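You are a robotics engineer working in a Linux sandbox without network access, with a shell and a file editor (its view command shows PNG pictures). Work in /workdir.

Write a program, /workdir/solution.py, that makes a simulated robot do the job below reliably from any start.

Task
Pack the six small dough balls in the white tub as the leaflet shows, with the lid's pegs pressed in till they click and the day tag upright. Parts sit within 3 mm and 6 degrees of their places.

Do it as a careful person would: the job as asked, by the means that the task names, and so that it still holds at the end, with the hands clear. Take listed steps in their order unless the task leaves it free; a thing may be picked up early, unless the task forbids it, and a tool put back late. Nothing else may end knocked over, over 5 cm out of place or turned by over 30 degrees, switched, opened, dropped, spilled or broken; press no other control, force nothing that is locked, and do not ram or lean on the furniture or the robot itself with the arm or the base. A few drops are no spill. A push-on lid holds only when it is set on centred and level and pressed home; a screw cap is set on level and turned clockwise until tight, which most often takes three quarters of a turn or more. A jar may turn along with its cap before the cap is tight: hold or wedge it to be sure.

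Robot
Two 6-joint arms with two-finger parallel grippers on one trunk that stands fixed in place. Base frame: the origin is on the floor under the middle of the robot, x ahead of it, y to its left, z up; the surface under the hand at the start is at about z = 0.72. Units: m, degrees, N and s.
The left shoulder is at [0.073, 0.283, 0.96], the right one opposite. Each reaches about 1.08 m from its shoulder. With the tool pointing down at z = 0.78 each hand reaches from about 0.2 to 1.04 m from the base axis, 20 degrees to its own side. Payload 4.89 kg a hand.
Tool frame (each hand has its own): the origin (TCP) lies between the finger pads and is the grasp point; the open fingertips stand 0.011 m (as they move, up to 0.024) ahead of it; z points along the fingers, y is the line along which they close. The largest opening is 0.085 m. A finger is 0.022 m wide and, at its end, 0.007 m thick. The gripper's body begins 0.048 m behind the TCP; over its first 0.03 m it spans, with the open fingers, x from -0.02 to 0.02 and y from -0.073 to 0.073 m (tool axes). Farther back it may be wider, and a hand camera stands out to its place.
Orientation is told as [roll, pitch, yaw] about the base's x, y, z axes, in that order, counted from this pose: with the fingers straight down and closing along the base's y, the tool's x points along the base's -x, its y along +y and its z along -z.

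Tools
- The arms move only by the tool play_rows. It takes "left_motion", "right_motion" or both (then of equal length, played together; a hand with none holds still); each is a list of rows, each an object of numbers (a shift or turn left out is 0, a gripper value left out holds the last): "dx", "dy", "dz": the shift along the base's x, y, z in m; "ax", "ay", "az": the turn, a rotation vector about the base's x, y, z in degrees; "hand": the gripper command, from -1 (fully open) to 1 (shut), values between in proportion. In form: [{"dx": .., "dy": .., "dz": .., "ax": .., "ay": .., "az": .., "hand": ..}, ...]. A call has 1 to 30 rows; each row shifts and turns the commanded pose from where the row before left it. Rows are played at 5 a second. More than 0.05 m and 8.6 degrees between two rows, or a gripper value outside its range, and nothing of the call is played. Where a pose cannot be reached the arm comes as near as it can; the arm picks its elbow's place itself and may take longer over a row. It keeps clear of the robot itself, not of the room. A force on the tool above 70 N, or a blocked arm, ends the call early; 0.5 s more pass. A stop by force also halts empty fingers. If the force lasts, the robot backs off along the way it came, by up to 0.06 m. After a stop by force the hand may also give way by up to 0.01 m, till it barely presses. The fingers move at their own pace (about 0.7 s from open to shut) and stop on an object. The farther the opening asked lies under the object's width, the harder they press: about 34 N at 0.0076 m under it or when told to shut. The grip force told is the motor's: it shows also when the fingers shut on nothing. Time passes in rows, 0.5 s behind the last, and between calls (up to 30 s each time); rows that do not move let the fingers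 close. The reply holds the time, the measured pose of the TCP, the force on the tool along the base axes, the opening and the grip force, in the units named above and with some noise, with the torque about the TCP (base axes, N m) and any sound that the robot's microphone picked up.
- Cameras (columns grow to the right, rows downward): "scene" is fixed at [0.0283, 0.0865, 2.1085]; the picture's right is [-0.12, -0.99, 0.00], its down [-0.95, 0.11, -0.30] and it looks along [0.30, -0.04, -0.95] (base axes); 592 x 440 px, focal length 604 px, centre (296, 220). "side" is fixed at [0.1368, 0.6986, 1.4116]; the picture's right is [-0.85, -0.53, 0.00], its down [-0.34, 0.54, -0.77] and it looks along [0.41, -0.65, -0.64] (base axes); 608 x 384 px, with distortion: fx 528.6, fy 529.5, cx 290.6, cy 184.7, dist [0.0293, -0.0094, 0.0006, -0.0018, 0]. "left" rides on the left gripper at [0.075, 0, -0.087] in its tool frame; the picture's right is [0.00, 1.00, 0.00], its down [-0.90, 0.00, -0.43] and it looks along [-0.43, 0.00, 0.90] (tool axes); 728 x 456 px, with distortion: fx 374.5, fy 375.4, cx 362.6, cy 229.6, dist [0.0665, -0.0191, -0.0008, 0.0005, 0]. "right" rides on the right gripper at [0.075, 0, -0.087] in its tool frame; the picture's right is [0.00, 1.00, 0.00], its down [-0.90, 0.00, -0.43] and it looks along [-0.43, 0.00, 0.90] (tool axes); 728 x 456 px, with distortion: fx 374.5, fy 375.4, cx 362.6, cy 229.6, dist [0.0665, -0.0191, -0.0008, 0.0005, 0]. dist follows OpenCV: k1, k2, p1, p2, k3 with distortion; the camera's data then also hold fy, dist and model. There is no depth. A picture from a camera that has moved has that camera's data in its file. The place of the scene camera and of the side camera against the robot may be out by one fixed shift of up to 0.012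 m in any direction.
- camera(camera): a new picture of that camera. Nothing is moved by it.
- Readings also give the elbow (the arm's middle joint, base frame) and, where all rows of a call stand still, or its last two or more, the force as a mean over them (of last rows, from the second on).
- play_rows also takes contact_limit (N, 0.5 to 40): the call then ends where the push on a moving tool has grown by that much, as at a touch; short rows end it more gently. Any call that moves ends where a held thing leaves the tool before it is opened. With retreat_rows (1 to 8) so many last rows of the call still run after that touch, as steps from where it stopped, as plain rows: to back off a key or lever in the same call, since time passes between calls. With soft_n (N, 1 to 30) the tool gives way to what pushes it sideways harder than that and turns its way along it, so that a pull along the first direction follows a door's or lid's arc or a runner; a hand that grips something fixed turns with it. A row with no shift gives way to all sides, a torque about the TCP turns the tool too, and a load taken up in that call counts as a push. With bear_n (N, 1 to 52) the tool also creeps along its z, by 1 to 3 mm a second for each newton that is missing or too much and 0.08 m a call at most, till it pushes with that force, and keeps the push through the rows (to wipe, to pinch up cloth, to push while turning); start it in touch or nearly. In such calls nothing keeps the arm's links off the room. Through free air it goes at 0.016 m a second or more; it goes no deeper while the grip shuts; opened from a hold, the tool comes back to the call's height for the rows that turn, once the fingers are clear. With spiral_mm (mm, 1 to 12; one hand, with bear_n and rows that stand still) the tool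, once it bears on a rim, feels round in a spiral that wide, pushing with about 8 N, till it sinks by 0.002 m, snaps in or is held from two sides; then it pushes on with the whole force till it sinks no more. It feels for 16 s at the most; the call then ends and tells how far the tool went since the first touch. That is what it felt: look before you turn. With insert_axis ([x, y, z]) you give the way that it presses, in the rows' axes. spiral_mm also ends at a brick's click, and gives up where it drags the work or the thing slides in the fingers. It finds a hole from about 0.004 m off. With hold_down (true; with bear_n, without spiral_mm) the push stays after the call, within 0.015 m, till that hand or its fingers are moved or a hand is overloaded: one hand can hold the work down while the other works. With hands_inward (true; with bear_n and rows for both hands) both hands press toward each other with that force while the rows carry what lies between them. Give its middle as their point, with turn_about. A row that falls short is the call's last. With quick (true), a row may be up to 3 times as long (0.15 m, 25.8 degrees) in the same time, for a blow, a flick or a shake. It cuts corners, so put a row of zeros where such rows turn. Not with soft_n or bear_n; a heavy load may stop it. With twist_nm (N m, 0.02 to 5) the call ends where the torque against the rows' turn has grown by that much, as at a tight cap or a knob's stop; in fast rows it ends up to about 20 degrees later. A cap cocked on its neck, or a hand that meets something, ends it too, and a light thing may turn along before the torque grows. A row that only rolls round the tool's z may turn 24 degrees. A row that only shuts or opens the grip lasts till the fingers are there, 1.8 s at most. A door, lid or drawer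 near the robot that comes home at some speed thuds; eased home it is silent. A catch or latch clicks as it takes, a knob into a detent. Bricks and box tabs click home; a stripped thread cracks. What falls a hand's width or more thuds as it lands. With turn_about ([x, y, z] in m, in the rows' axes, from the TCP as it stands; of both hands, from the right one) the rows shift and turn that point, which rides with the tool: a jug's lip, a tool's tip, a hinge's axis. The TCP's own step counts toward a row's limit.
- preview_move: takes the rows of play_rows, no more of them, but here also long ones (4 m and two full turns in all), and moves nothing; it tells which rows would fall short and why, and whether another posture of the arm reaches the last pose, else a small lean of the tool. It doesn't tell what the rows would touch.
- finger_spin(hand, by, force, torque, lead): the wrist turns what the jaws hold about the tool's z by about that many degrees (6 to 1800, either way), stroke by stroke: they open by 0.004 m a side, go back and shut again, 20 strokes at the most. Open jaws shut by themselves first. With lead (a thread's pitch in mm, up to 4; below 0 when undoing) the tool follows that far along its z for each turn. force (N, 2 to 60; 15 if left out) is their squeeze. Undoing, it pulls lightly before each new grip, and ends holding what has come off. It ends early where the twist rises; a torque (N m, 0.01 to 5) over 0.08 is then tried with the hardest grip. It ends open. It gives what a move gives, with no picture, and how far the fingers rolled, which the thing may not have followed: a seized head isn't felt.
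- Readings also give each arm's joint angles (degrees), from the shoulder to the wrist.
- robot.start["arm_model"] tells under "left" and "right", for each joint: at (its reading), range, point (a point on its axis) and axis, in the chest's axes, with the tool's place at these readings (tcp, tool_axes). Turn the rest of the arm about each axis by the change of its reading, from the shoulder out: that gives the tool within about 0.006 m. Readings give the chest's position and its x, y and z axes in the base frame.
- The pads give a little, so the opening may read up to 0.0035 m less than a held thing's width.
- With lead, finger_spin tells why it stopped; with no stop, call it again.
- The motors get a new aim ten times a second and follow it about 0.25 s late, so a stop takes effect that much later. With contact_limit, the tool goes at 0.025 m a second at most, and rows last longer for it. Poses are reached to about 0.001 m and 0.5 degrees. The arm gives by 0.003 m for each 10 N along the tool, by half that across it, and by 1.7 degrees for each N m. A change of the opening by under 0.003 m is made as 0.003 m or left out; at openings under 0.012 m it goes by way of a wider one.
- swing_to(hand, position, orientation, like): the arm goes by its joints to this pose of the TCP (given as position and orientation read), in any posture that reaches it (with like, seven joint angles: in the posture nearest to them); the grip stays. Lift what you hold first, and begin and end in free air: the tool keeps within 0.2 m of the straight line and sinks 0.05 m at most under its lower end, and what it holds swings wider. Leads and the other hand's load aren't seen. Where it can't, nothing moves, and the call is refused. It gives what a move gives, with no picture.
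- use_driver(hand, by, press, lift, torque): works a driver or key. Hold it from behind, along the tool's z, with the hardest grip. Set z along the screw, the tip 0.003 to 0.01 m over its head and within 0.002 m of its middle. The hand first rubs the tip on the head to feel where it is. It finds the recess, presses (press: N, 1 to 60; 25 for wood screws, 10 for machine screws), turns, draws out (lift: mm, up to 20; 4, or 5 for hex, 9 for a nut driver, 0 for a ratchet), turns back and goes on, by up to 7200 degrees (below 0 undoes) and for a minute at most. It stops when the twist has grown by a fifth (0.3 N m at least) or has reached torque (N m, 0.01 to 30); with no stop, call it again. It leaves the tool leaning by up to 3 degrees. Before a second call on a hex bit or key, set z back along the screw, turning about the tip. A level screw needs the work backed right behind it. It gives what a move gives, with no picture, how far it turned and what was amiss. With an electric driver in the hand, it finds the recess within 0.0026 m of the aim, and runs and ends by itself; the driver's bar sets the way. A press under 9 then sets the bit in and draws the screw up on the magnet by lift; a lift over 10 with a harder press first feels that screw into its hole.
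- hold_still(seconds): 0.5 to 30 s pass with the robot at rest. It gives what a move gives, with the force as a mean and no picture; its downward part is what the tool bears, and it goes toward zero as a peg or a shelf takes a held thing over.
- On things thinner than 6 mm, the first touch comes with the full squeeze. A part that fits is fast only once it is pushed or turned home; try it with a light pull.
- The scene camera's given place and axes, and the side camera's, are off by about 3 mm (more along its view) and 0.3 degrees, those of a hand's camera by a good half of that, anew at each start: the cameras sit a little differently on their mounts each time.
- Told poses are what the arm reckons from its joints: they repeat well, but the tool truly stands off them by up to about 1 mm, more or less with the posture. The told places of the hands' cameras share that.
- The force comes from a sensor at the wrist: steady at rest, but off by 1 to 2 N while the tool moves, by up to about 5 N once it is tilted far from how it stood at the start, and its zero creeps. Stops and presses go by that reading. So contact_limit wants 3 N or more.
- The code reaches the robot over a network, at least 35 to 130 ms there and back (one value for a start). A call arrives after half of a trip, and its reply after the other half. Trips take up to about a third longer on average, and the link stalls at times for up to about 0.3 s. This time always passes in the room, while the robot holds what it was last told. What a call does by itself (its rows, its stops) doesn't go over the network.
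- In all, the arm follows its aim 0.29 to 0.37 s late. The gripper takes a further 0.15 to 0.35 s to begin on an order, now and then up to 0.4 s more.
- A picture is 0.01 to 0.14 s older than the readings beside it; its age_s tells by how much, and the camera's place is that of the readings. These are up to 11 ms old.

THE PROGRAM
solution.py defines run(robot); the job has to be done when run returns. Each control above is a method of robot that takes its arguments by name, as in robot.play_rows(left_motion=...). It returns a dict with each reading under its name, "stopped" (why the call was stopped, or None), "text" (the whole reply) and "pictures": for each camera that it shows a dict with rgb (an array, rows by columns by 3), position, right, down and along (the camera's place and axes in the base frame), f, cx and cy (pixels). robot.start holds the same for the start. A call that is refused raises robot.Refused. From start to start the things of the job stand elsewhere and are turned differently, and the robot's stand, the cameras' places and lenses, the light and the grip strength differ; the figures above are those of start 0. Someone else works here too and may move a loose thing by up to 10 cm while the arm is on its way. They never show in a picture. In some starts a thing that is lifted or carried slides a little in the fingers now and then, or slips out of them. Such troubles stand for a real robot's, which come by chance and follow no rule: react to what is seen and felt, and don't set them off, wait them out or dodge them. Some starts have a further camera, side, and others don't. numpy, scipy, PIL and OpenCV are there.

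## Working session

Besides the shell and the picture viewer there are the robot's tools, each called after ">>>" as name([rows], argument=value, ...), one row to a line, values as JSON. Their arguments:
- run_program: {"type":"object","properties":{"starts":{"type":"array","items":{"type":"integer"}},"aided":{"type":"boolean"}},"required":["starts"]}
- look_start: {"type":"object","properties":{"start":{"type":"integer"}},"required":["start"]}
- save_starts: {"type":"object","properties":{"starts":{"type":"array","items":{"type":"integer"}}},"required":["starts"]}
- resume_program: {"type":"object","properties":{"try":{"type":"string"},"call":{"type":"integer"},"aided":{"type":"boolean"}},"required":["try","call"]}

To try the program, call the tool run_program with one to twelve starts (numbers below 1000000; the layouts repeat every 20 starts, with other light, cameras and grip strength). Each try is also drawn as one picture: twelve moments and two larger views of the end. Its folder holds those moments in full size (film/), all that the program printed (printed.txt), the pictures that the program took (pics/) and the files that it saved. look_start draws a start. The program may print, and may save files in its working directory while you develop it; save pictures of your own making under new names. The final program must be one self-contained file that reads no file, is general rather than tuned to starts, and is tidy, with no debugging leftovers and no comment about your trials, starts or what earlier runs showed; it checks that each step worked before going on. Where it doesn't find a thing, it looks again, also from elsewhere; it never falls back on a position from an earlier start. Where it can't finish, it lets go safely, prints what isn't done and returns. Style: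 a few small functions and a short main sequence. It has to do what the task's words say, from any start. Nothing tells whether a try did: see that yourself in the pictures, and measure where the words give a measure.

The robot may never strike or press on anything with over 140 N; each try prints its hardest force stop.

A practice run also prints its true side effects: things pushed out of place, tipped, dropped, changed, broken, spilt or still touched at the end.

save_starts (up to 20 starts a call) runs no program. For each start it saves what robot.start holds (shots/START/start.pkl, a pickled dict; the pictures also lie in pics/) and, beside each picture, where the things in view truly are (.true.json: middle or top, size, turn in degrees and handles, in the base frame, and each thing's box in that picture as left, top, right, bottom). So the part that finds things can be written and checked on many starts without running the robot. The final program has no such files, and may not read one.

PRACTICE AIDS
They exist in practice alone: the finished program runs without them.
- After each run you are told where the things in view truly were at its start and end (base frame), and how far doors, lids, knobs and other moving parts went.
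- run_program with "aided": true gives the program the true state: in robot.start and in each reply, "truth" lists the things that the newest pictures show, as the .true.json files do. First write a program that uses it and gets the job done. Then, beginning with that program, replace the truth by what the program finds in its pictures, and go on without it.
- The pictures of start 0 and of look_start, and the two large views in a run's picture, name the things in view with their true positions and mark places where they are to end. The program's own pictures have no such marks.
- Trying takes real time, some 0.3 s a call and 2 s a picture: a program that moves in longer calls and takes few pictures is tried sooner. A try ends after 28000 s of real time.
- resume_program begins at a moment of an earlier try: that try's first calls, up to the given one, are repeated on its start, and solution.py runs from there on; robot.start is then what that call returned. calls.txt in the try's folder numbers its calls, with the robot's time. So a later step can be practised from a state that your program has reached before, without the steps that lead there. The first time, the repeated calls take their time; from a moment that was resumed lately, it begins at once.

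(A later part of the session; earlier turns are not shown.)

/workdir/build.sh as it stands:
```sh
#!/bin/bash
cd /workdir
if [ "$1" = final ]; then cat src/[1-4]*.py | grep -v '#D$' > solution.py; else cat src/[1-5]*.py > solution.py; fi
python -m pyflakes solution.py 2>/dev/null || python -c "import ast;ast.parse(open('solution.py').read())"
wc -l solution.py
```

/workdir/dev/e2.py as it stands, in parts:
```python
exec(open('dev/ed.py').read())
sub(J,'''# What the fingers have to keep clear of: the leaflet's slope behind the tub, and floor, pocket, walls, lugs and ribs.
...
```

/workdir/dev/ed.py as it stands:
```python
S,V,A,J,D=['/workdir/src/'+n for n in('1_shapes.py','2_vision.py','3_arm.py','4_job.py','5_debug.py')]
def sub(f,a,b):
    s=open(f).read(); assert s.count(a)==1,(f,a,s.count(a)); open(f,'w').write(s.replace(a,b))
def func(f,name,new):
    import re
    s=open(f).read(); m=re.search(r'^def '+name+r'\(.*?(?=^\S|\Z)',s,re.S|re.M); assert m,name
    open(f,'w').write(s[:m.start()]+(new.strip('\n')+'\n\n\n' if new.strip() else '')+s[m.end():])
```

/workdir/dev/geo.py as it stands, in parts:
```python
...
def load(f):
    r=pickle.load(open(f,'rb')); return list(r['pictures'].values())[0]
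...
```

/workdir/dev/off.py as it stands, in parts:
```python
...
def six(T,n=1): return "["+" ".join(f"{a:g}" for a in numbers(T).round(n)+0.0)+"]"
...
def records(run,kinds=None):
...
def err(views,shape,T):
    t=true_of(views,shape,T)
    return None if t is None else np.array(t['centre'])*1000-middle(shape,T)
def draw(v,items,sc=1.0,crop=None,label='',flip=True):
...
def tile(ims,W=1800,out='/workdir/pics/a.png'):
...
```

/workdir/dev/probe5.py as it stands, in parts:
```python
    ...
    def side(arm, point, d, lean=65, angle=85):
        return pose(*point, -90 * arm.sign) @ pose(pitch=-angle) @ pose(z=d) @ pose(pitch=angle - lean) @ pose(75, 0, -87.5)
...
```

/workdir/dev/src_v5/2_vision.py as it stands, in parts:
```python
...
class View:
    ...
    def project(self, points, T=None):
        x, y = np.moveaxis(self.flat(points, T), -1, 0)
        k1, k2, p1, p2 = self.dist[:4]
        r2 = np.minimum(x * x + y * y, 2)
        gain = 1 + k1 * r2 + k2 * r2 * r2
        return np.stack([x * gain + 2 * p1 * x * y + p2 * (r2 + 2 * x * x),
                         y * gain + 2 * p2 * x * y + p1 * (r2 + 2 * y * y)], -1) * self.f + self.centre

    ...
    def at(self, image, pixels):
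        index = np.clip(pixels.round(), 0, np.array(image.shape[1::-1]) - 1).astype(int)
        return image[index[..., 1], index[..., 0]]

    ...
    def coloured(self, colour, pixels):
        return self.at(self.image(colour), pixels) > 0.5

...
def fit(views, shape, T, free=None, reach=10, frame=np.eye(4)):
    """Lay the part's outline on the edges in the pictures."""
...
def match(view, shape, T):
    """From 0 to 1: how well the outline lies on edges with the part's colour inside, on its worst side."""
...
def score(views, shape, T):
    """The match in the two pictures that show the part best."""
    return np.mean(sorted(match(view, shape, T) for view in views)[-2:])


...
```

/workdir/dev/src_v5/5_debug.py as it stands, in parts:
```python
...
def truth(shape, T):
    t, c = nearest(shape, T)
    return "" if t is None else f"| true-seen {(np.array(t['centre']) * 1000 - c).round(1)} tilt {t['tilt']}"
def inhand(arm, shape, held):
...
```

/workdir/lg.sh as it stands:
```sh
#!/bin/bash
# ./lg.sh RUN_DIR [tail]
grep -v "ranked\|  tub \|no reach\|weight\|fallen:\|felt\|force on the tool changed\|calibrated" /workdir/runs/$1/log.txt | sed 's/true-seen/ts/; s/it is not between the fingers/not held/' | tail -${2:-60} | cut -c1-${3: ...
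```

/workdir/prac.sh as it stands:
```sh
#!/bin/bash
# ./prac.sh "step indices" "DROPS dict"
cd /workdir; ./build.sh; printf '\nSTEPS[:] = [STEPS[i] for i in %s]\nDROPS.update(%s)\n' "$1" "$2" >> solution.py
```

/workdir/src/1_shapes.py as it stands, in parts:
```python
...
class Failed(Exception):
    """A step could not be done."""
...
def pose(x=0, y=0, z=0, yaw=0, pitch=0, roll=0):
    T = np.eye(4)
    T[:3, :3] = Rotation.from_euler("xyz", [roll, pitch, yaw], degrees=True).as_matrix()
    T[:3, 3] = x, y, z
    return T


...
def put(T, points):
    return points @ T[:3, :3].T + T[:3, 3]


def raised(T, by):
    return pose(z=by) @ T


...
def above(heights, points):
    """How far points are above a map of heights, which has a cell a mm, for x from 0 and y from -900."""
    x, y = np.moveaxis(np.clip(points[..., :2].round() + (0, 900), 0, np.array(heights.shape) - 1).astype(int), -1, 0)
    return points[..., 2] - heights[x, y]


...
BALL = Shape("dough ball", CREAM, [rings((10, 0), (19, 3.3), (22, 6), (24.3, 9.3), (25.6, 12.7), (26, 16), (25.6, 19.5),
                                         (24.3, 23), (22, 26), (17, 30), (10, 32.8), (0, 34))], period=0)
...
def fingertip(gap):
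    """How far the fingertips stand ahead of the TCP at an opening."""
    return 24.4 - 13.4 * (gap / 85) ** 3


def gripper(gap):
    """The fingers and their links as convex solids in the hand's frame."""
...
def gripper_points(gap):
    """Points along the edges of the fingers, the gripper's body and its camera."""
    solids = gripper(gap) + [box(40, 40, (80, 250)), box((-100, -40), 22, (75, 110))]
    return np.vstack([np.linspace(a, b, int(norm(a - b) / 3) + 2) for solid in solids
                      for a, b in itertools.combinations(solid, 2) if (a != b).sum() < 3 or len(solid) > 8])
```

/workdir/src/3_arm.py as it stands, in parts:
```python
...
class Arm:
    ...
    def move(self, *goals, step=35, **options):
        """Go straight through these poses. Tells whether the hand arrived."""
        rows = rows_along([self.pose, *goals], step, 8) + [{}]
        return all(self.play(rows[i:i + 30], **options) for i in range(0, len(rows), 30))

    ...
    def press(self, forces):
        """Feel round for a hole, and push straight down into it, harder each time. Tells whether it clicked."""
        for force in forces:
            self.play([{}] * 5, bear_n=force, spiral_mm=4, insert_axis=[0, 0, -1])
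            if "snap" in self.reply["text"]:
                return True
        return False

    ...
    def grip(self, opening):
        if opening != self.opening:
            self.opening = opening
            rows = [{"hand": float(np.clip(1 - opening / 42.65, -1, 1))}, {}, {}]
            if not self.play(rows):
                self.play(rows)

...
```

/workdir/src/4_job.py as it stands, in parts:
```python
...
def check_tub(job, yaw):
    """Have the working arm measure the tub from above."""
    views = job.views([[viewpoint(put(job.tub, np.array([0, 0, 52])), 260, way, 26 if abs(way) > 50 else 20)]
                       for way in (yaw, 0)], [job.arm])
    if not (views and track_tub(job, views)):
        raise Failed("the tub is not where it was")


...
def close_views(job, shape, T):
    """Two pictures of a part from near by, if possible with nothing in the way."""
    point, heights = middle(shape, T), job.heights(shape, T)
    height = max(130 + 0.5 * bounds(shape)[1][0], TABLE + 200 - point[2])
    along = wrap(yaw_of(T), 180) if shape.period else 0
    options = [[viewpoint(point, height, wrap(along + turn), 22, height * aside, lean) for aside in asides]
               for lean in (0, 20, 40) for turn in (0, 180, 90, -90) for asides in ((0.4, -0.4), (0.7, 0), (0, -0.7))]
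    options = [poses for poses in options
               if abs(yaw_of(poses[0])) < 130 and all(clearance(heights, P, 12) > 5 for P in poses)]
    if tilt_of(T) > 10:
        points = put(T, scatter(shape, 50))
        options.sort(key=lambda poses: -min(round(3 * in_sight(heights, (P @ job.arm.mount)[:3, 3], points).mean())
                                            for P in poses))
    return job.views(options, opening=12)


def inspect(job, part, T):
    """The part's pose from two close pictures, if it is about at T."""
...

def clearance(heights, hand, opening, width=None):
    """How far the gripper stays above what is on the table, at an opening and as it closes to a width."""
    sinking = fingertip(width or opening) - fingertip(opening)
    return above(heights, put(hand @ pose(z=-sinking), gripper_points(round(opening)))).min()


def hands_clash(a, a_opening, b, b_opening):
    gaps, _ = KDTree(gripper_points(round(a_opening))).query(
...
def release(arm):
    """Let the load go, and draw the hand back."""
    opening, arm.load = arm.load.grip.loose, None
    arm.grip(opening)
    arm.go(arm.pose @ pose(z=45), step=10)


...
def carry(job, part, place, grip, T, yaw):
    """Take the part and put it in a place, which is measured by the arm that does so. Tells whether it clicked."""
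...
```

View /workdir/runs/025_start50/film.png

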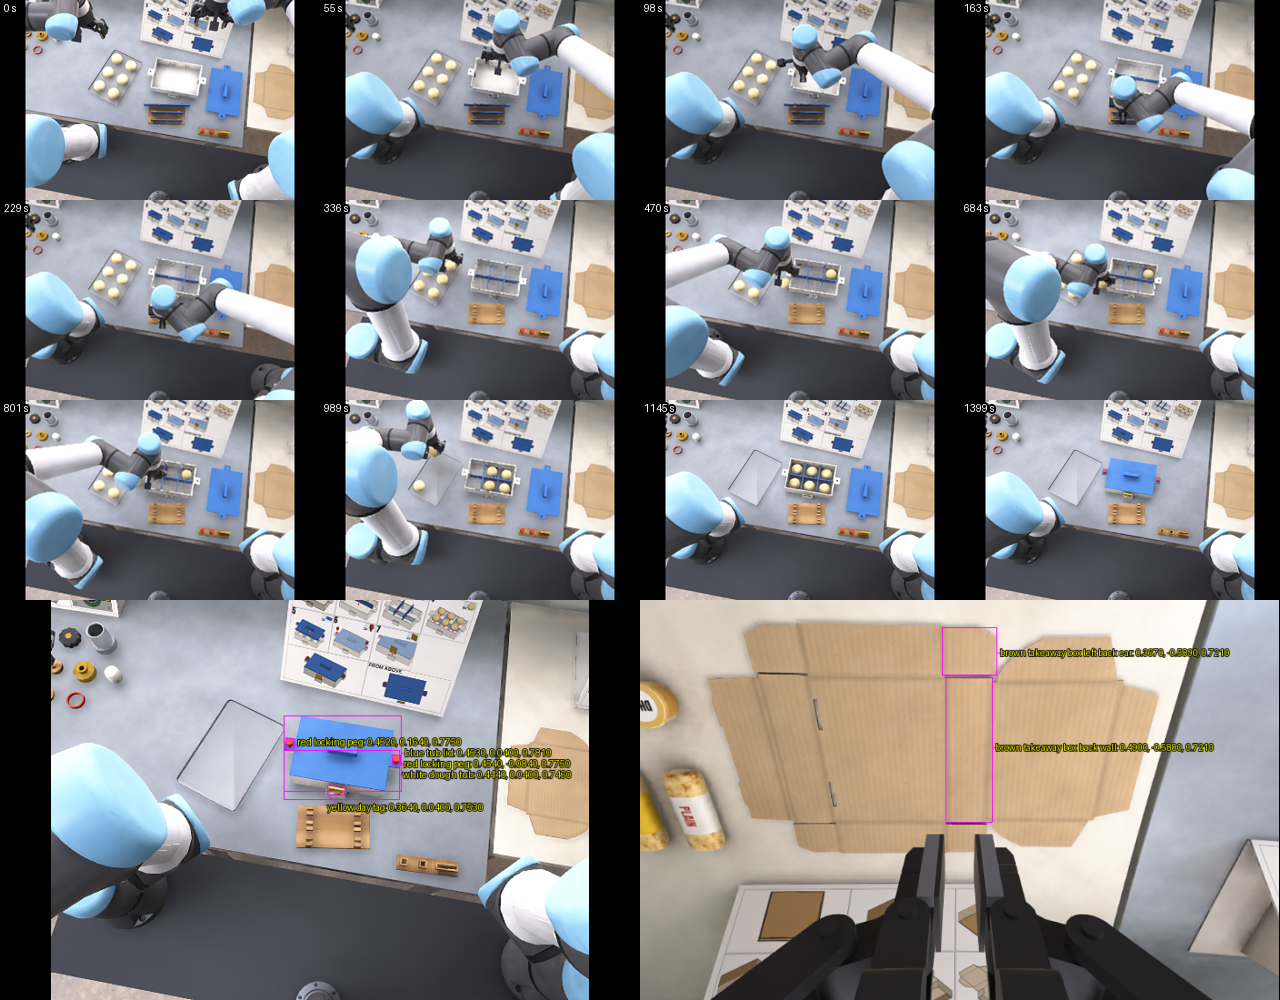

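```bash
cd /workdir && for s in 42 47 41; do echo == $s; grep "STEP\|  tub \|depth" runs/025_start$s/log.txt | awk '/STEP/{printf "\n%s %s: ",$2,$3} /depth/{printf "D "} /  tub /{gsub(/[\[\]]/,""); if ($2*$2+$3*$3>1) printf "(%s %s %s) ",$2,$3,$4}'; echo; done;  grep -v "no reach\|fallen:\|force on the tool changed\|calibrated" runs/025_start42/log.txt | sed -n '/STEP day/,$p' | sed 's/true-seen/ts/' | cut -c1-200
```

```text
== 42
(-78.19 -3.38 -86.32) 
long divider: (-2.37 0.23 0.06) (2.28 -0.38 -0.03) D (1.64 0.26 -0.06) 
short divider: D (0.18 -1.82 -0.57) 
short divider: D (-0.43 -1.36 0.42) 
dough ball: D 
dough ball: D 
dough ball: D 
dough ball: D 
dough ball: D 
dough ball: D 
lid 641.4: D 
peg 718.6: D 
peg 771.1: D 
day tag: D (-0.14 -6.77 0.06) 
== 47
(67.4 -145.13 -99.05) 
long divider: D (1.14 -0.08 0.06) 
short divider: D 
short divider: D 
dough ball: D 
dough ball: D 
dough ball: D 
dough ball: D 
dough ball: D 
dough ball: D 
lid 600.2: D 
peg 669.5: (0.89 0.53 0.03) D 
peg 739.5: (7.32 -0.6 1.55) D 
day tag: D 
== 41
(128.24 -75.74 -96.3) 
long divider: D 
short divider: D (-0.01 -1.49 -0.2) 
short divider: D (-0.51 -1.51 0.46) 
dough ball: D 
dough ball: D 
dough ball: D 
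dough ball: D 
dough ball: D 
dough ball: D 
lid 704.5: D 
peg 778.7: D 
peg 827.8: D 
day tag: D (5.77 -1.42 1.52) (5.7 -1.5 1.58) D 
STEP day tag 821.2
 SURVEY day tag [ 231. -238.]
  ranked day tag 0.97[239 -233 725 -86 0 0]
  inspect day tag [238.6 -233.4 725 -86.9 0 0] level 0.97 | ts [ 0.4  0.4 -0. ] tilt 0
  options right 3 64[0 2 55 90 30 0] 144[0 -4 50 90 0 0]
  tub [-0.36  0.22  0.04] 0.88
  last look [0.1 0.3 0 0 0 0] 1.0 1.0 | ts [0.3 0.1 0.1] tilt 0
    felt [240.4 -233.9 779.2 3 30.2 -0.4] [ 0.1 -0.8 -0.6] [1.8 1.  0.6]
  gripped 0 40.0 35.2 [1.9 0.9 0.8]
    weight 0.4 day tag
  tub [ 0.05 -0.57 -0.04] 0.87
    felt [384.2 -9.3 802.8 3.9 30 0] [0.2 0.2 0.4] [1.7 1.  0.6]
    depth [-7.7 -0.3 -0.1] False
  tub [-0.35 -0.03  0.91] 0.04
  ranked day tag 0.32[374 -10 778 -84 5 -166] 0.26[393 -21 736 -95 -25 39]
  inspect day tag [374.4 -9.5 777.7 -83.5 4.7 -165.8] FREE 0.32 | ts [-3.8 -2.9 -2.5] tilt 0
FAILED it is not where it should be [316 -22 833 -86 0 0] 915.1 
  ranked lid 0.89[464 -4 765 -86 0 0]
  tub [-0.14 -6.77  0.06] 0.89
 SURVEY day tag [316. -22.]
  ranked day tag 0.79[378 -9 725 -85 0 0]
  tub [0.31 0.18 0.01] 0.44
  ranked day tag 0.91[375 -10 730 -86 0 0] 0.50[390 -8 733 94 0 -19] 0.25[393 -21 740 -92 -20 28]
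  inspect day tag [375.4 -9.8 730.1 -85.6 0 0] FREE 0.91 | ts [ 0.6 -0.2 -0.1] tilt 0
  SITS? [-0.3 -0.2  0.1] 0.6
```

```bash
cd /workdir && grep -n "spiral" runs/025_start47/calls.txt | cut -c1-400; grep -h -A3 "felt.*\] \[.*\] \[" runs/025_start4[71]/log.txt | grep -B1 -A1 "snap" | cut -c1-200; grep -h "depth.*True" runs/025_start*/log.txt | tr '\n' ' '; echo; for s in runs/025_start*; do sed -n '/STEP day/,$p' $s/log.txt | grep "depth\|SITS" | tr '\n' ' '; echo; done
```

```text
    felt [688.9 46.8 822.1 -6.4 0 -0.1] [-0.1  0.7  0.6] [0.2 0.2 0.5]
    ! right row 5 (right hand): it sank and bears again, or is held fro ['heard: snap'] [688.5 46.1 799.9 -6.2 0.6 -0.1] [-1.  -0.1  2.8] 18.0
    depth [-0.5 -0.  -2.6] True
--
    felt [662.6 -200.8 821.5 -6.2 0 -0.2] [ 0.4 -0.   0.3] [ 0.7 -0.2  0.1]
    ! right row 5 (right hand): it sank and bears again, or is held fro ['heard: snap'] [661.8 -200.5 800 -6.1 0.1 0] [ 0.3 -0.5  2.7] 18.0
    depth [-0.4  0.3 -2.2] True
--
    felt [633.1 -27.5 820.9 -8.8 -0.3 0.4] [-0.3 -0.1 -0.3] [ 0.6 -0.2 -0.3]
    ! right row 5 (right hand): it sank and bears again, or is held fro ['heard: snap'] [628.1 -34.4 799.9 -9 0.4 -0.1] [-3.7 -0.9  4.6] 18.1
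    depth [-5.3 -7.  -2.3] True
--
    felt [595.8 -279.7 820.6 -7.6 0.1 0.2] [-0.1  0.2  0.2] [ 0.9 -0.1 -0.3]
    ! right row 5 (right hand): it sank and bears again, or is held fro ['heard: snap'] [595.2 -280 800.1 -7.6 0.6 -0.1] [-1.2  0.4  1.7] 18.1
    depth [-0.7 -0.1 -1.3] True
    depth [-0.5 -0.  -2.6] True     depth [-0.4  0.3 -2.2] True     depth [ 2.   1.  -2.1] True     depth [ 0.1 -0.1 -1.9] True     depth [ 1.2  1.6 -1.1] True     depth [-0.2  1.  -1.7] True     depth [-0.4 -1.  -1.1] True     depth [-0.1 -1.4 -2.2] True     depth [ 0.9  0.1 -1.1] True     depth [-0.9 -0.3 -1.4] True     depth [-5.3 -7.  -2.3] True     depth [-0.7 -0.1 -1.3] True     depth [ 0.8 -0.5 -1.2] True     depth [ 0.3 -0.4 -1.6] True     depth [-0.3  0.6  0.4] True     depth [-0.5  0.4 -1.1] True     depth [ 0.2 -0.3 -2.3] True     depth [1.  0.1 0.9] True     depth [ 0.1 -0.1 -0.9] True     depth [-1.3 -0.7 -1.3] True     depth [-0.3 -0.7 -1.5] True     depth [ 0.7 -0.7 -1.4] True     depth [-0.3 -0.6 -0.6] True     depth [ 0.2 -0.7 -1.5] True 
    depth [-4.3 -8.5 -0.4] False   SITS? [ 8.2 -2.8 -0. ] 1.6     depth [-0.8 -2.   0.3] False   SITS? [ 1.2 -0.2  0. ] 0.2 
    depth [-7.7 -0.3 -0.1] False   SITS? [-0.3 -0.2  0.1] 0.6 
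    depth [-4.   2.1  0.4] False   SITS? [-1.1 -2.   0. ] 0.7 
    depth [-0.1 -1.8  3.3] False   SITS? [ 0.9 -0.1  0. ] 0.1 
    depth [-1.7 -2.5  0.1] False   SITS? [ 2.4 -1.9  0. ] 0.2 
    depth [-0.1  0.   0.1] False   SITS? [ 0.5 -1.2  0. ] 0.4 
    depth [-2.4 -4.2  0.2] False   SITS? [ 4.3 -0.9  0. ] 1.1 
    depth [-1.7 -1.8 -0.1] False   SITS? [ 1.3 -1.3  0. ] 0.7 
    depth [-0.5 -0.8 -0.5] False   SITS? [ 0.5 -0.2  0. ] 0.3 
    depth [-3.2 -3.3 -0.1] False   SITS? [ 3.  -2.8  0. ] 0.2 
    depth [-0.8 -0.6  0.2] False   SITS? [ 0.4 -1.   0. ] 0.3 
    depth [ 0.1 -1.1 -0.1] False   SITS? [1.1 0.6 0. ] 0.1 
```

```bash
cd /workdir && cat > dev/e3.py <<'EOF'
exec(open('dev/ed.py').read())
func(J,'clearance','''
def clearance(heights, hand, opening, width=None):
    """How far the gripper stays above what is on the table, at an opening and as it closes to a width."""
    openings = (opening, width + 2) if width else (opening,)
    points = np.vstack([gripper_points(round(gap)) for gap in openings])
    return above(heights, put(hand @ pose(z=fingertip(opening) - fingertip(width or opening)), points)).min()
''')
EOF
sed -n '/^def clearance/,/^def hands/p' src/4_job.py | head -8; python - <<'EOF'
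exec(open('/workdir/dev/off.py').read())
ims=[]
for kind,a in records('025_start50',['inspect','last']):
    views,shape,T=a[:3]
    if shape is BALL and len(ims)<6:
        ims+= [draw(v,[(shape,T)],1.0,crop=(500,400),label=f"{match(v,shape,T):.2f}") for v in views]
tile(ims,1500)
EOF
for s in runs/025_start*; do echo -n "$s "; grep "inspect" $s/log.txt | awk '{for(i=1;i<=NF;i++) if($i=="level"||$i=="FREE") printf "%s ",$(i+1)}'; echo; done
```

```text
def clearance(heights, hand, opening, width=None):
    """How far the gripper stays above what is on the table, at an opening and as it closes to a width."""
    sinking = fingertip(width or opening) - fingertip(opening)
    return above(heights, put(hand @ pose(z=-sinking), gripper_points(round(opening)))).min()


def hands_clash(a, a_opening, b, b_opening):
runs/025_start41 0.96 0.87 0.96 0.93 0.91 0.93 0.94 0.95 0.93 0.94 0.99 0.94 0.88 0.95 0.89 0.97 0.92 0.93 0.94 0.96 0.99 0.88 0.88 0.94 0.92 0.95 0.91 0.9 0.94 0.99 0.72 0.71 
runs/025_start42 0.88 0.8 0.9 0.88 0.83 0.98 0.93 0.85 0.83 0.88 0.87 0.84 0.95 0.86 0.93 0.76 0.94 0.81 0.93 0.93 0.95 0.93 0.97 0.32 0.91 
runs/025_start44 0.78 0.75 0.88 0.95 0.79 0.8 0.95 0.69 0.94 0.85 0.9 0.77 0.92 0.7 0.94 0.8 0.96 0.92 0.92 0.93 0.93 0.88 0.95 0.69 
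runs/025_start45 0.88 0.78 0.9 0.95 0.88 0.89 0.94 0.94 0.98 0.93 0.96 0.88 0.91 0.95 0.96 0.91 0.81 0.95 0.97 0.93 0.88 0.96 0.96 0.78 
runs/025_start46 0.96 0.94 0.92 0.95 0.92 0.96 0.92 0.82 0.95 0.82 0.86 0.81 0.95 0.8 0.94 0.81 0.9 0.82 0.93 0.96 0.96 0.93 0.82 0.89 
runs/025_start47 0.9 0.94 0.86 0.9 0.93 0.89 0.94 0.86 0.96 0.96 0.95 0.85 0.91 0.87 0.97 0.86 0.92 0.87 0.96 0.92 0.93 0.97 0.95 0.7 
runs/025_start48 0.85 0.7 0.87 0.74 0.83 0.51 0.95 0.93 0.92 0.85 0.88 0.97 0.9 0.86 0.93 0.93 0.96 0.9 0.96 0.95 0.94 0.87 0.93 0.93 0.92 0.97 0.95 0.95 0.94 0.96 0.91 0.67 
runs/025_start49 0.94 0.87 0.94 0.97 0.8 0.87 1.0 0.78 0.95 0.87 0.94 0.8 0.92 0.83 0.96 0.85 0.92 0.97 0.87 0.78 0.9 0.76 0.84 0.86 0.84 0.94 0.9 0.91 0.94 0.88 0.92 0.89 
runs/025_start50 0.87 0.92 0.8 0.66 0.8 0.89 0.67 0.63 0.94 0.68 0.86 0.91 0.84 0.89 0.77 0.81 0.79 0.79 0.93 0.65 0.87 0.64 0.93 0.64 0.86 0.59 0.93 0.92 0.94 0.88 0.8 0.92 0.88 0.93 0.96 0.91 0.92 0.93 0.88 0.9 
runs/025_start51 0.93 0.94 0.91 0.95 0.91 0.96 0.96 0.92 0.94 0.93 0.97 0.94 0.82 0.96 0.89 0.95 0.5 0.98 0.86 0.97 0.92 0.84 0.93 0.85 0.91 0.91 0.91 0.95 0.91 0.94 0.93 1.0 0.83 
runs/025_start53 0.82 0.89 0.83 0.73 0.81 0.76 0.96 0.91 0.97 0.91 0.85 0.98 0.82 0.96 0.93 0.96 0.97 0.83 0.98 0.91 0.91 0.96 0.9 0.92 0.76 0.94 0.87 0.91 0.9 0.88 0.96 0.7 
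runs/025_start59 0.84 0.96 0.9 0.92 0.93 0.95 0.91 0.87 0.92 0.93 0.93 0.85 0.93 0.86 0.97 0.82 0.96 0.92 0.9 0.96 0.96 0.97 0.96 1.0 0.88 0.74 
```

View /workdir/pics/a.png

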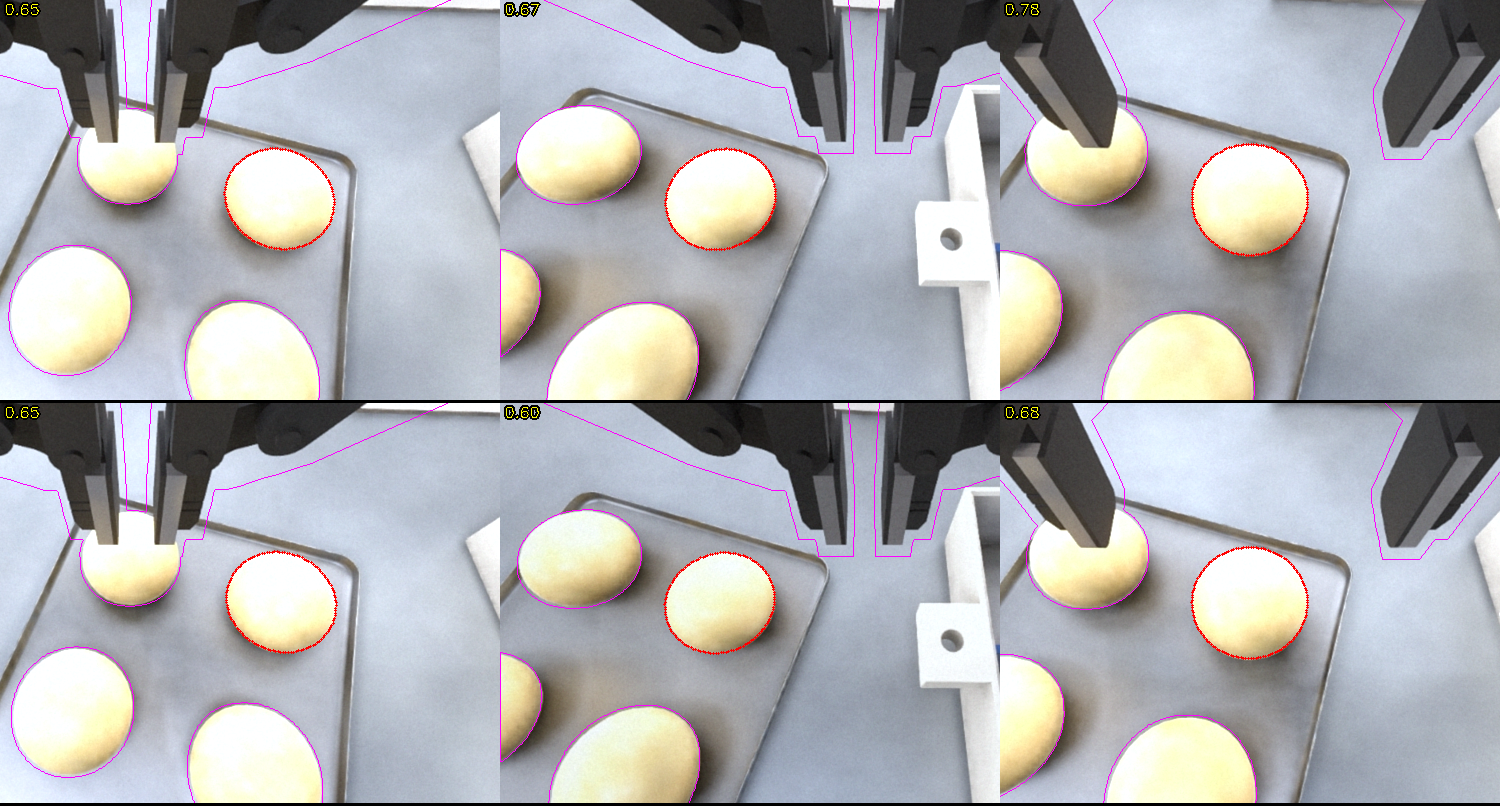

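```bash
cd /workdir && cat >> dev/e3.py <<'EOF'
sub(V,'''        """Which points of an outline have the colour on their inner side."""
        depths = np.array([1.5, 3, 5, 10, 16, 24][:6 if colour.pale else 3])
        return self.coloured(colour, self.project(points) - depths[:, None, None] * ways).any(0)
''','''        """From 0 to 1: whether points of an outline have the colour, or glare that may hide it, on their inner side."""
        pixels = self.project(points) - np.array([1.5, 3, 5, 10, 16, 24][:6 if colour.pale else 3])[:, None, None] * ways
        return np.maximum(self.coloured(colour, pixels), 0.7 * self.glare(colour, pixels)).max(0)

    def glare(self, colour, pixels):
        return colour.pale & (self.at(self.rgb, pixels).min(-1) > 235)
''')
sub(V,'''    glare = view.at(view.rgb, found[0].pixels - 3 * ways).min(1) > 235
    good = np.maximum(good, 0.45 * glare * shape.colour.pale)
''','''    good = np.maximum(good, 0.45 * view.glare(shape.colour, found[0].pixels - 3 * ways))
''')
sub(J,'''[pose(z=28), pose(z=18)],
               6, (10,)''','''[pose(z=28), pose(z=-3)],
               6, (10,)''')
sub(J,"        clicked = arm.press(part.push)\n","        clicked = (arm.pose - home)[2, 3] > 2 and arm.press(part.push)\n")
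sub(J,"# push: the forces with which it is pressed in at the end of that way.","# push: the forces with which it is pressed in if it is not home then.")
sub(J,'''        clicked = carry(job, part, place, *choice)
        return job.tub @ place if clicked else inspect(job, part, job.tub @ place)
''','''        if carry(job, part, place, *choice):
            return job.tub @ place
        if part.push:  # that may have shifted the tub
            check_tub(job, 0)
        return inspect(job, part, job.tub @ place)
''')
sub(J,'''        job.fixtures += [put(arm.pose, solid[solid[:, 2] < 0]) for solid in gripper(grip.wide)[::3]]
        raise Failed("something is in the fingers' way")
''','''        job.avoid(arm.pose, grip.wide)
        raise Failed("something is in the fingers' way")
''')
sub(J,'''        arm.move(raised(start, -5), step=3, contact_limit=10)
        release(arm)
''','''        job.avoid(raised(start, 3), arm.load.grip.wide)
        arm.move(raised(start, -5), step=3, contact_limit=10)
        release(arm)
''')
sub(J,'''    def prepare(self, views''','''    def avoid(self, hand, opening):
        """Note that something unseen stands where the fingertips are."""
        self.fixtures += [put(hand, solid[solid[:, 2] < 0]) for solid in gripper(opening)[::3]]

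    def prepare(self, views''')
EOF
python dev/e3.py && ./build.sh; grep -h "level 0.5[0-9]* \|FREE 0.5[0-9]* " runs/025_start*/log.txt; python - <<'EOF'
exec(open('/workdir/dev/off.py').read())
ims=[]
for run in ('025_start48','025_start51','025_start50'):
  for kind,a in records(run,['inspect']):
    views,shape,T=a[:3]
    P=fit(views,shape,T,reach=9); s=score(views,shape,P)
    if s<0.7:
        print(run,shape.name,round(s,2),six(P),err(views,shape,P))
        if len(ims)<8: ims+= [draw(v,[(shape,P)],1.0,label=f"{match(v,shape,P):.2f}") for v in views]
tile(ims,1500)
EOF
```

```text
1454 solution.py
  inspect short divider [588.8 -30.5 724 -5.1 0 0] level 0.51 | true-seen [0.2 0.5 0. ] tilt 0
  inspect dough ball [359.7 368 724 0 0 0] level 0.59 | true-seen [ 0.3 -0.   0. ] tilt 0
  inspect dough ball [797.5 251 725.3 -1.1 0 0] FREE 0.5 | true-seen [-90.5 -23.   -1.3] tilt 0
025_start48 long divider 0.7 [588.6 -67 724 -94.9 0 0] [0.44 0.04 0.  ]
025_start48 short divider 0.65 [582 -103.6 724 -5 0 0] [ 0.95 -0.37  0.  ]
025_start48 short divider 0.51 [588.8 -30.5 724 -5.1 0 0] [0.25 0.53 0.  ]
025_start48 dough ball 0.32 [565.9 225.5 752.7 -18.6 0 180] [-1.87 -0.49  5.27]
025_start48 day tag 0.67 [494.9 -63.2 730 -93.8 0 0] [0.07 0.17 0.  ]
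025_start51 dough ball 0.49 [797.8 250.5 724 0 0 0] [ 0.17 -0.53  0.  ]
025_start50 dough ball 0.59 [411 153.1 724 0 0 0] [ 1.97 -1.1  -4.  ]
025_start50 dough ball 0.59 [407.7 157.5 724 0 0 0] [ 2.33 -1.47 -4.  ]
025_start50 dough ball 0.56 [408.3 162.3 724 0 0 0] [ 1.75 -2.27 -4.  ]
025_start50 dough ball 0.6 [407.7 165.2 724 0 0 0] [ 2.27 -1.23 -4.  ]
025_start50 dough ball 0.56 [407.8 171 724 0 0 0] [ 2.22 -2.05 -4.  ]
025_start50 dough ball 0.61 [407.2 174.9 724 0 0 0] [ 1.84 -0.9  -4.  ]
025_start50 dough ball 0.62 [407.5 179.2 724 0 0 0] [ 2.52 -1.16 -4.  ]
025_start50 dough ball 0.68 [334.8 292.1 724 0 0 0] [ 0.18 -0.1   0.  ]
025_start50 dough ball 0.62 [359.7 368.1 724 0 0 0] [ 0.25 -0.08  0.  ]
```

View /workdir/pics/a.png

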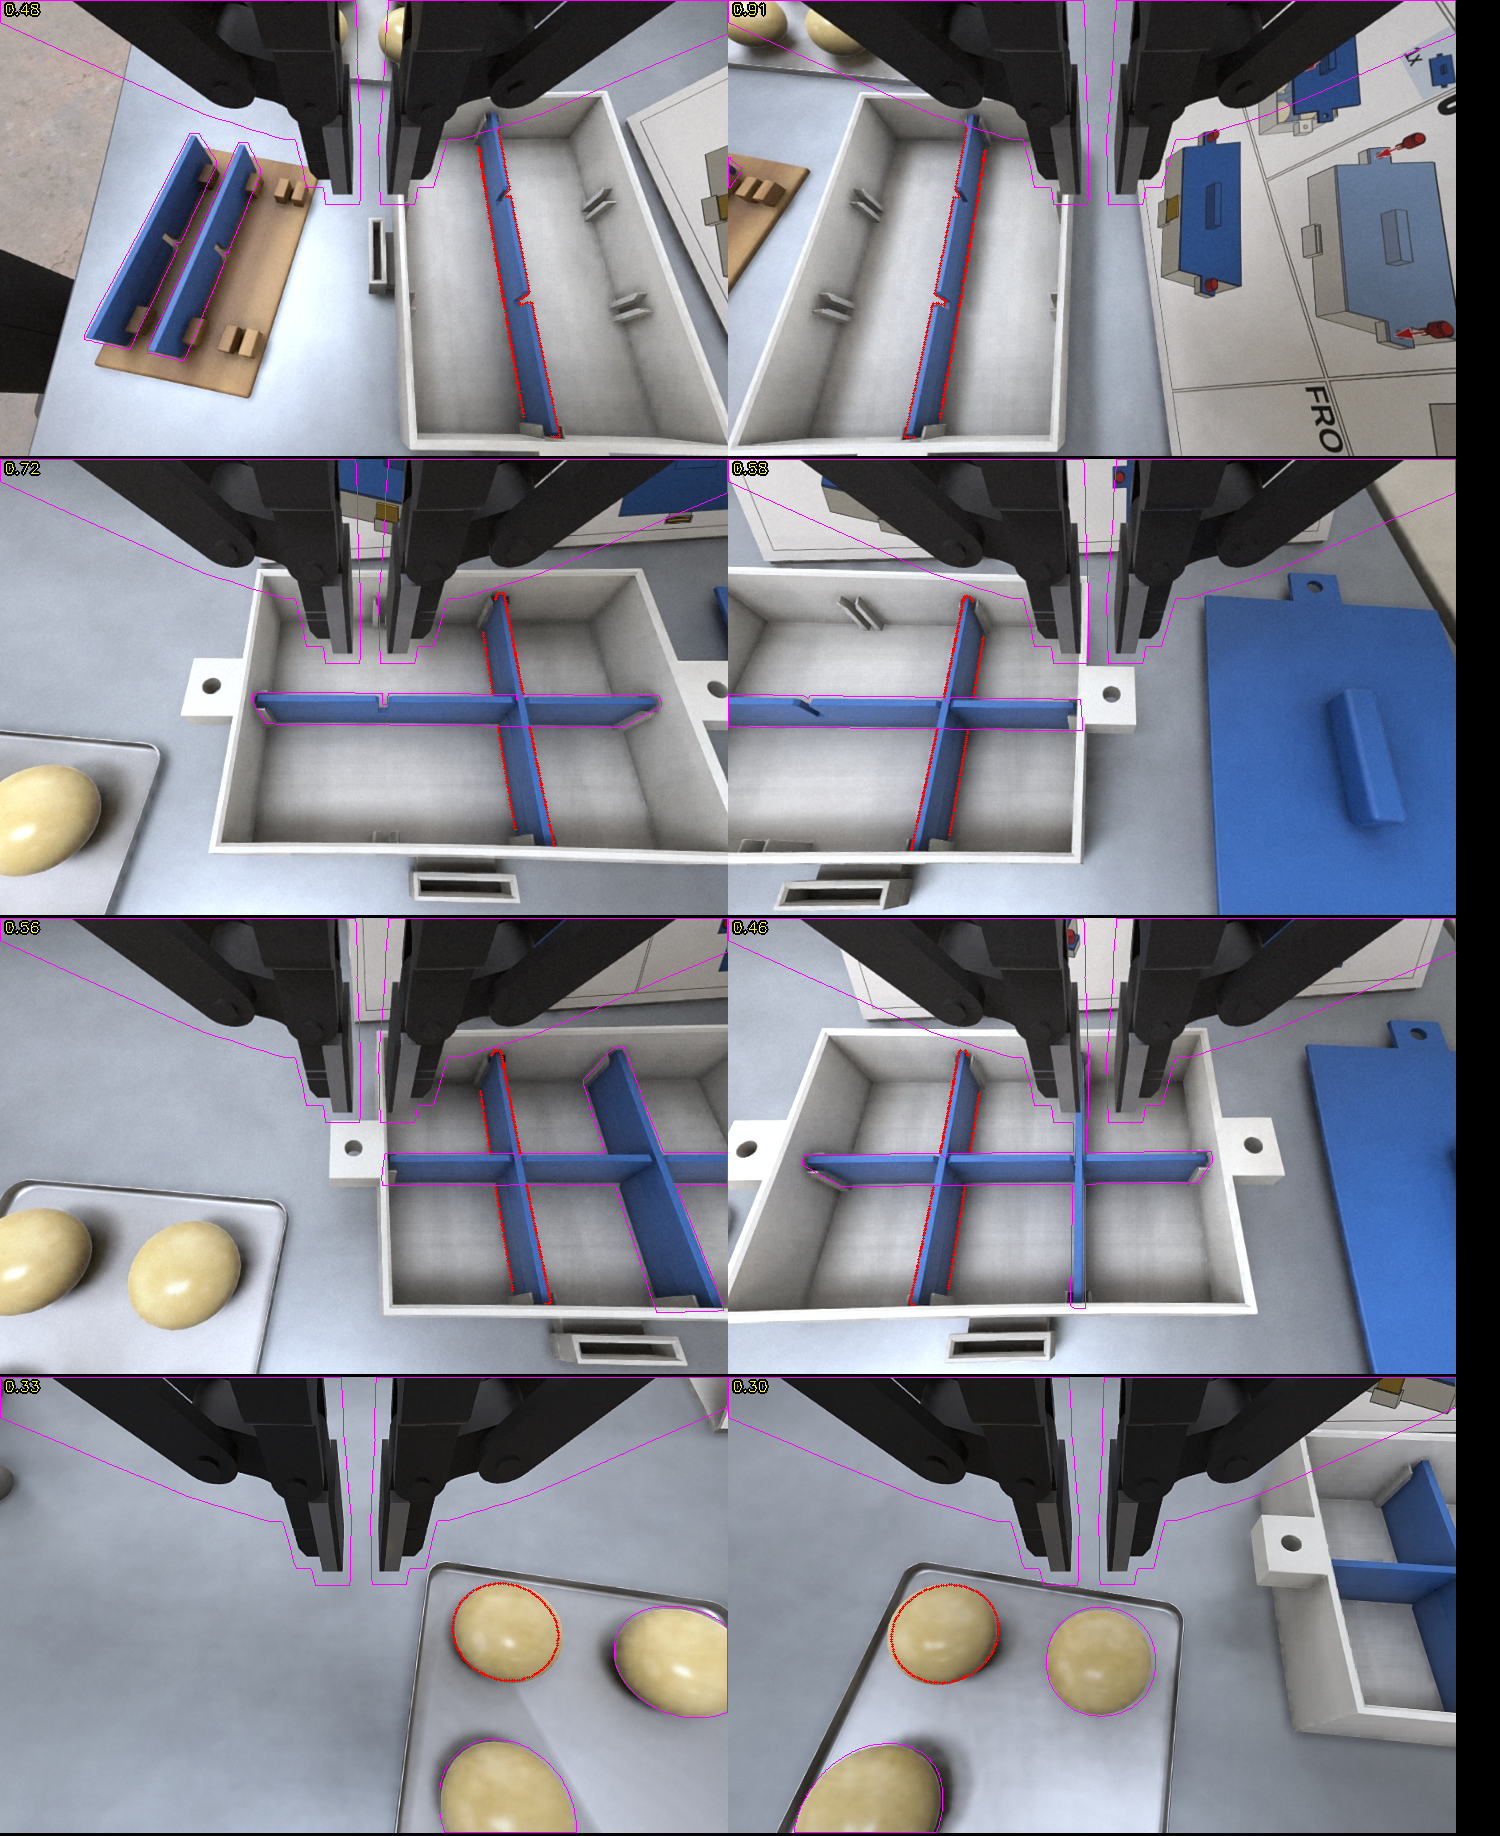

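```bash
cd /workdir && ./lg.sh 025_start51 500 140 | grep -B4 -A22 "FAILED it is not between\|FAILED not held" | head -50; grep -A12 "FAILED" runs/025_start48/log.txt | cut -c1-170 | head -40
```

```text
  options left 72 2[0 0 33 45 0 0] 3[0 0 33 45 0 0]
  last look [0.1 -0.1 0 0 0 0] 0.97 1.0 | ts [-0.3  0.2  0. ] tilt 0
  gripped 45 46.5 3.0 [1.9 0.4 3.1]
    ! left row 4 (left hand): the held thing left the tool; the comman [] [798.3 250.6 777.4 0.2 0.2 0] [ 0.7  0.7 -0.4] 45.3
FAILED not held [798 251 777 0 0 0] 553.8 | since grasp 2.3 s 20 mm
 SURVEY dough ball [798. 251.]
  inspect dough ball [797.5 251 725.3 -1.1 0 0] FREE 0.5 | ts [-90.5 -23.   -1.3] tilt 0
  options left 72 2[0 0 33 45 0 0] 3[0 0 33 45 0 0]
  last look [1.8 0 0 0 0 0] 0.0 0.01 | ts [-92.3 -23.1  -1.3] tilt 0
FAILED it is not where it was [797 251 809 0 0 0] 593.0 
 SURVEY dough ball [797. 251.]
  inspect dough ball [707 227.7 724 0 0 0] level 0.98 | ts [-0.   0.3  0. ] tilt 0
  options left 72 3[0 0 33 45 0 0] 3[0 0 33 45 0 0]
  last look [0 -0.1 0 0 0 0] 0.98 1.0 | ts [-0.   0.3  0. ] tilt 0
  gripped 45 45.9 2.5 [0.3 1.1 3.3]
    depth [0.7 0.  0.1] False
  inspect dough ball [792.2 26.1 724 -86.6 0 0] level 0.86 | ts [-0.2 -0.1  0. ] tilt 0
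  SITS? [0.5 0.7 0. ] 0.0
STEP dough ball 666.6
 SURVEY dough ball [641. 250.]
  inspect dough ball [638.2 252 724 0 0 0] level 0.97 | ts [-0.2 -0.   0. ] tilt 0
  options left 72 2[0 0 33 45 0 0] 3[0 0 33 45 0 0]
  last look [-0.2 0 0 0 0 0] 0.96 1.0 | ts [ 0. -0.  0.] tilt 0
  gripped 45 46.5 4.0 [0.2 0.5 2.7]
    depth [0.2 0.6 0. ] False
  inspect dough ball [718 22.6 724 -86.6 0 0] level 0.92 | ts [-0.   0.4  0. ] tilt 0
  SITS? [-0.5  0.3  0. ] 0.0
FAILED it is not where it was [406 256 807 0 0 0] 401.6 
  ranked tub 0.91[585 -67 720 -95 0 0]
  tub [0.12 0.01 0.02] 0.91
 SURVEY dough ball [406. 256.]
  ranked dough ball 0.93[410 198 724 0 0 0] 0.92[485 240 724 0 0 0] 0.35[566 228 724 0 0 0] 0.26[424 14 724 0 0 0]
  fallen:
  ranked dough ball 0.72[568 225 753 -19 0 180] 0.57[541 229 753 86 -26 97] 0.45[559 233 733 96 -16 5]
  fallen:
  ranked dough ball 0.97[564 225 757 -85 0 -180] 0.48[552 224 753 93 -4 134] 0.39[576 228 733 -67 -16 46]
  inspect dough ball [564 225.4 757.1 -85.3 0 -180] FREE 0.97 | true-seen [ 0.  -0.4  0.9] tilt 0
  options left 72 2[0 0 33 45 0 0] 3[0 0 33 45 0 0]
  tub [-0.15  0.02 -0.02] 0.96
  last look [1.1 0.2 0 0 0 0] 0.9 1.0 | true-seen [-1.1 -0.5  0.9] tilt 0
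--
FAILED it is not between the fingers [565 226 775 0 0 0] 452.9 | since grasp 1.9 s 19 mm
  ranked tub 0.92[585 -67 720 -95 0 0]
  tub [ 0.27  0.08 -0.01] 0.92
 SURVEY dough ball [565. 226.]
  ranked dough ball 0.94[485 241 724 0 0 0] 0.89[549 146 724 0 0 0] 0.52[566 220 724 0 0 0]
  fallen:
  inspect dough ball [564.1 221.6 724 0 0 0] level 0.9 | true-seen [-0.1 -0.6  0. ] tilt 0
  options left 72 2[0 0 33 45 0 0] 4[0 0 33 45 0 0]
  tub [-0.28 -0.04  0.  ] 0.97
  last look [0.1 0 0 0 0 0] 0.96 1.0 | true-seen [-0.2 -0.6  0. ] tilt 0
    felt [564.5 222.5 757.1 0.4 0.1 -0.4] [0.3 0.9 0.8] [ 0.2 -0.1  1.1]
  gripped 45 46.9 3.2 [ 0.3 -0.4  3. ]
    weight 1.3 dough ball
```

```bash
cd /workdir && ./prac.sh "(9,10,11,12)" '{"lid":(1,1),"peg":(0.7,1),"day tag":(1,1),"seed":1}'
```

```text
1454 solution.py
```

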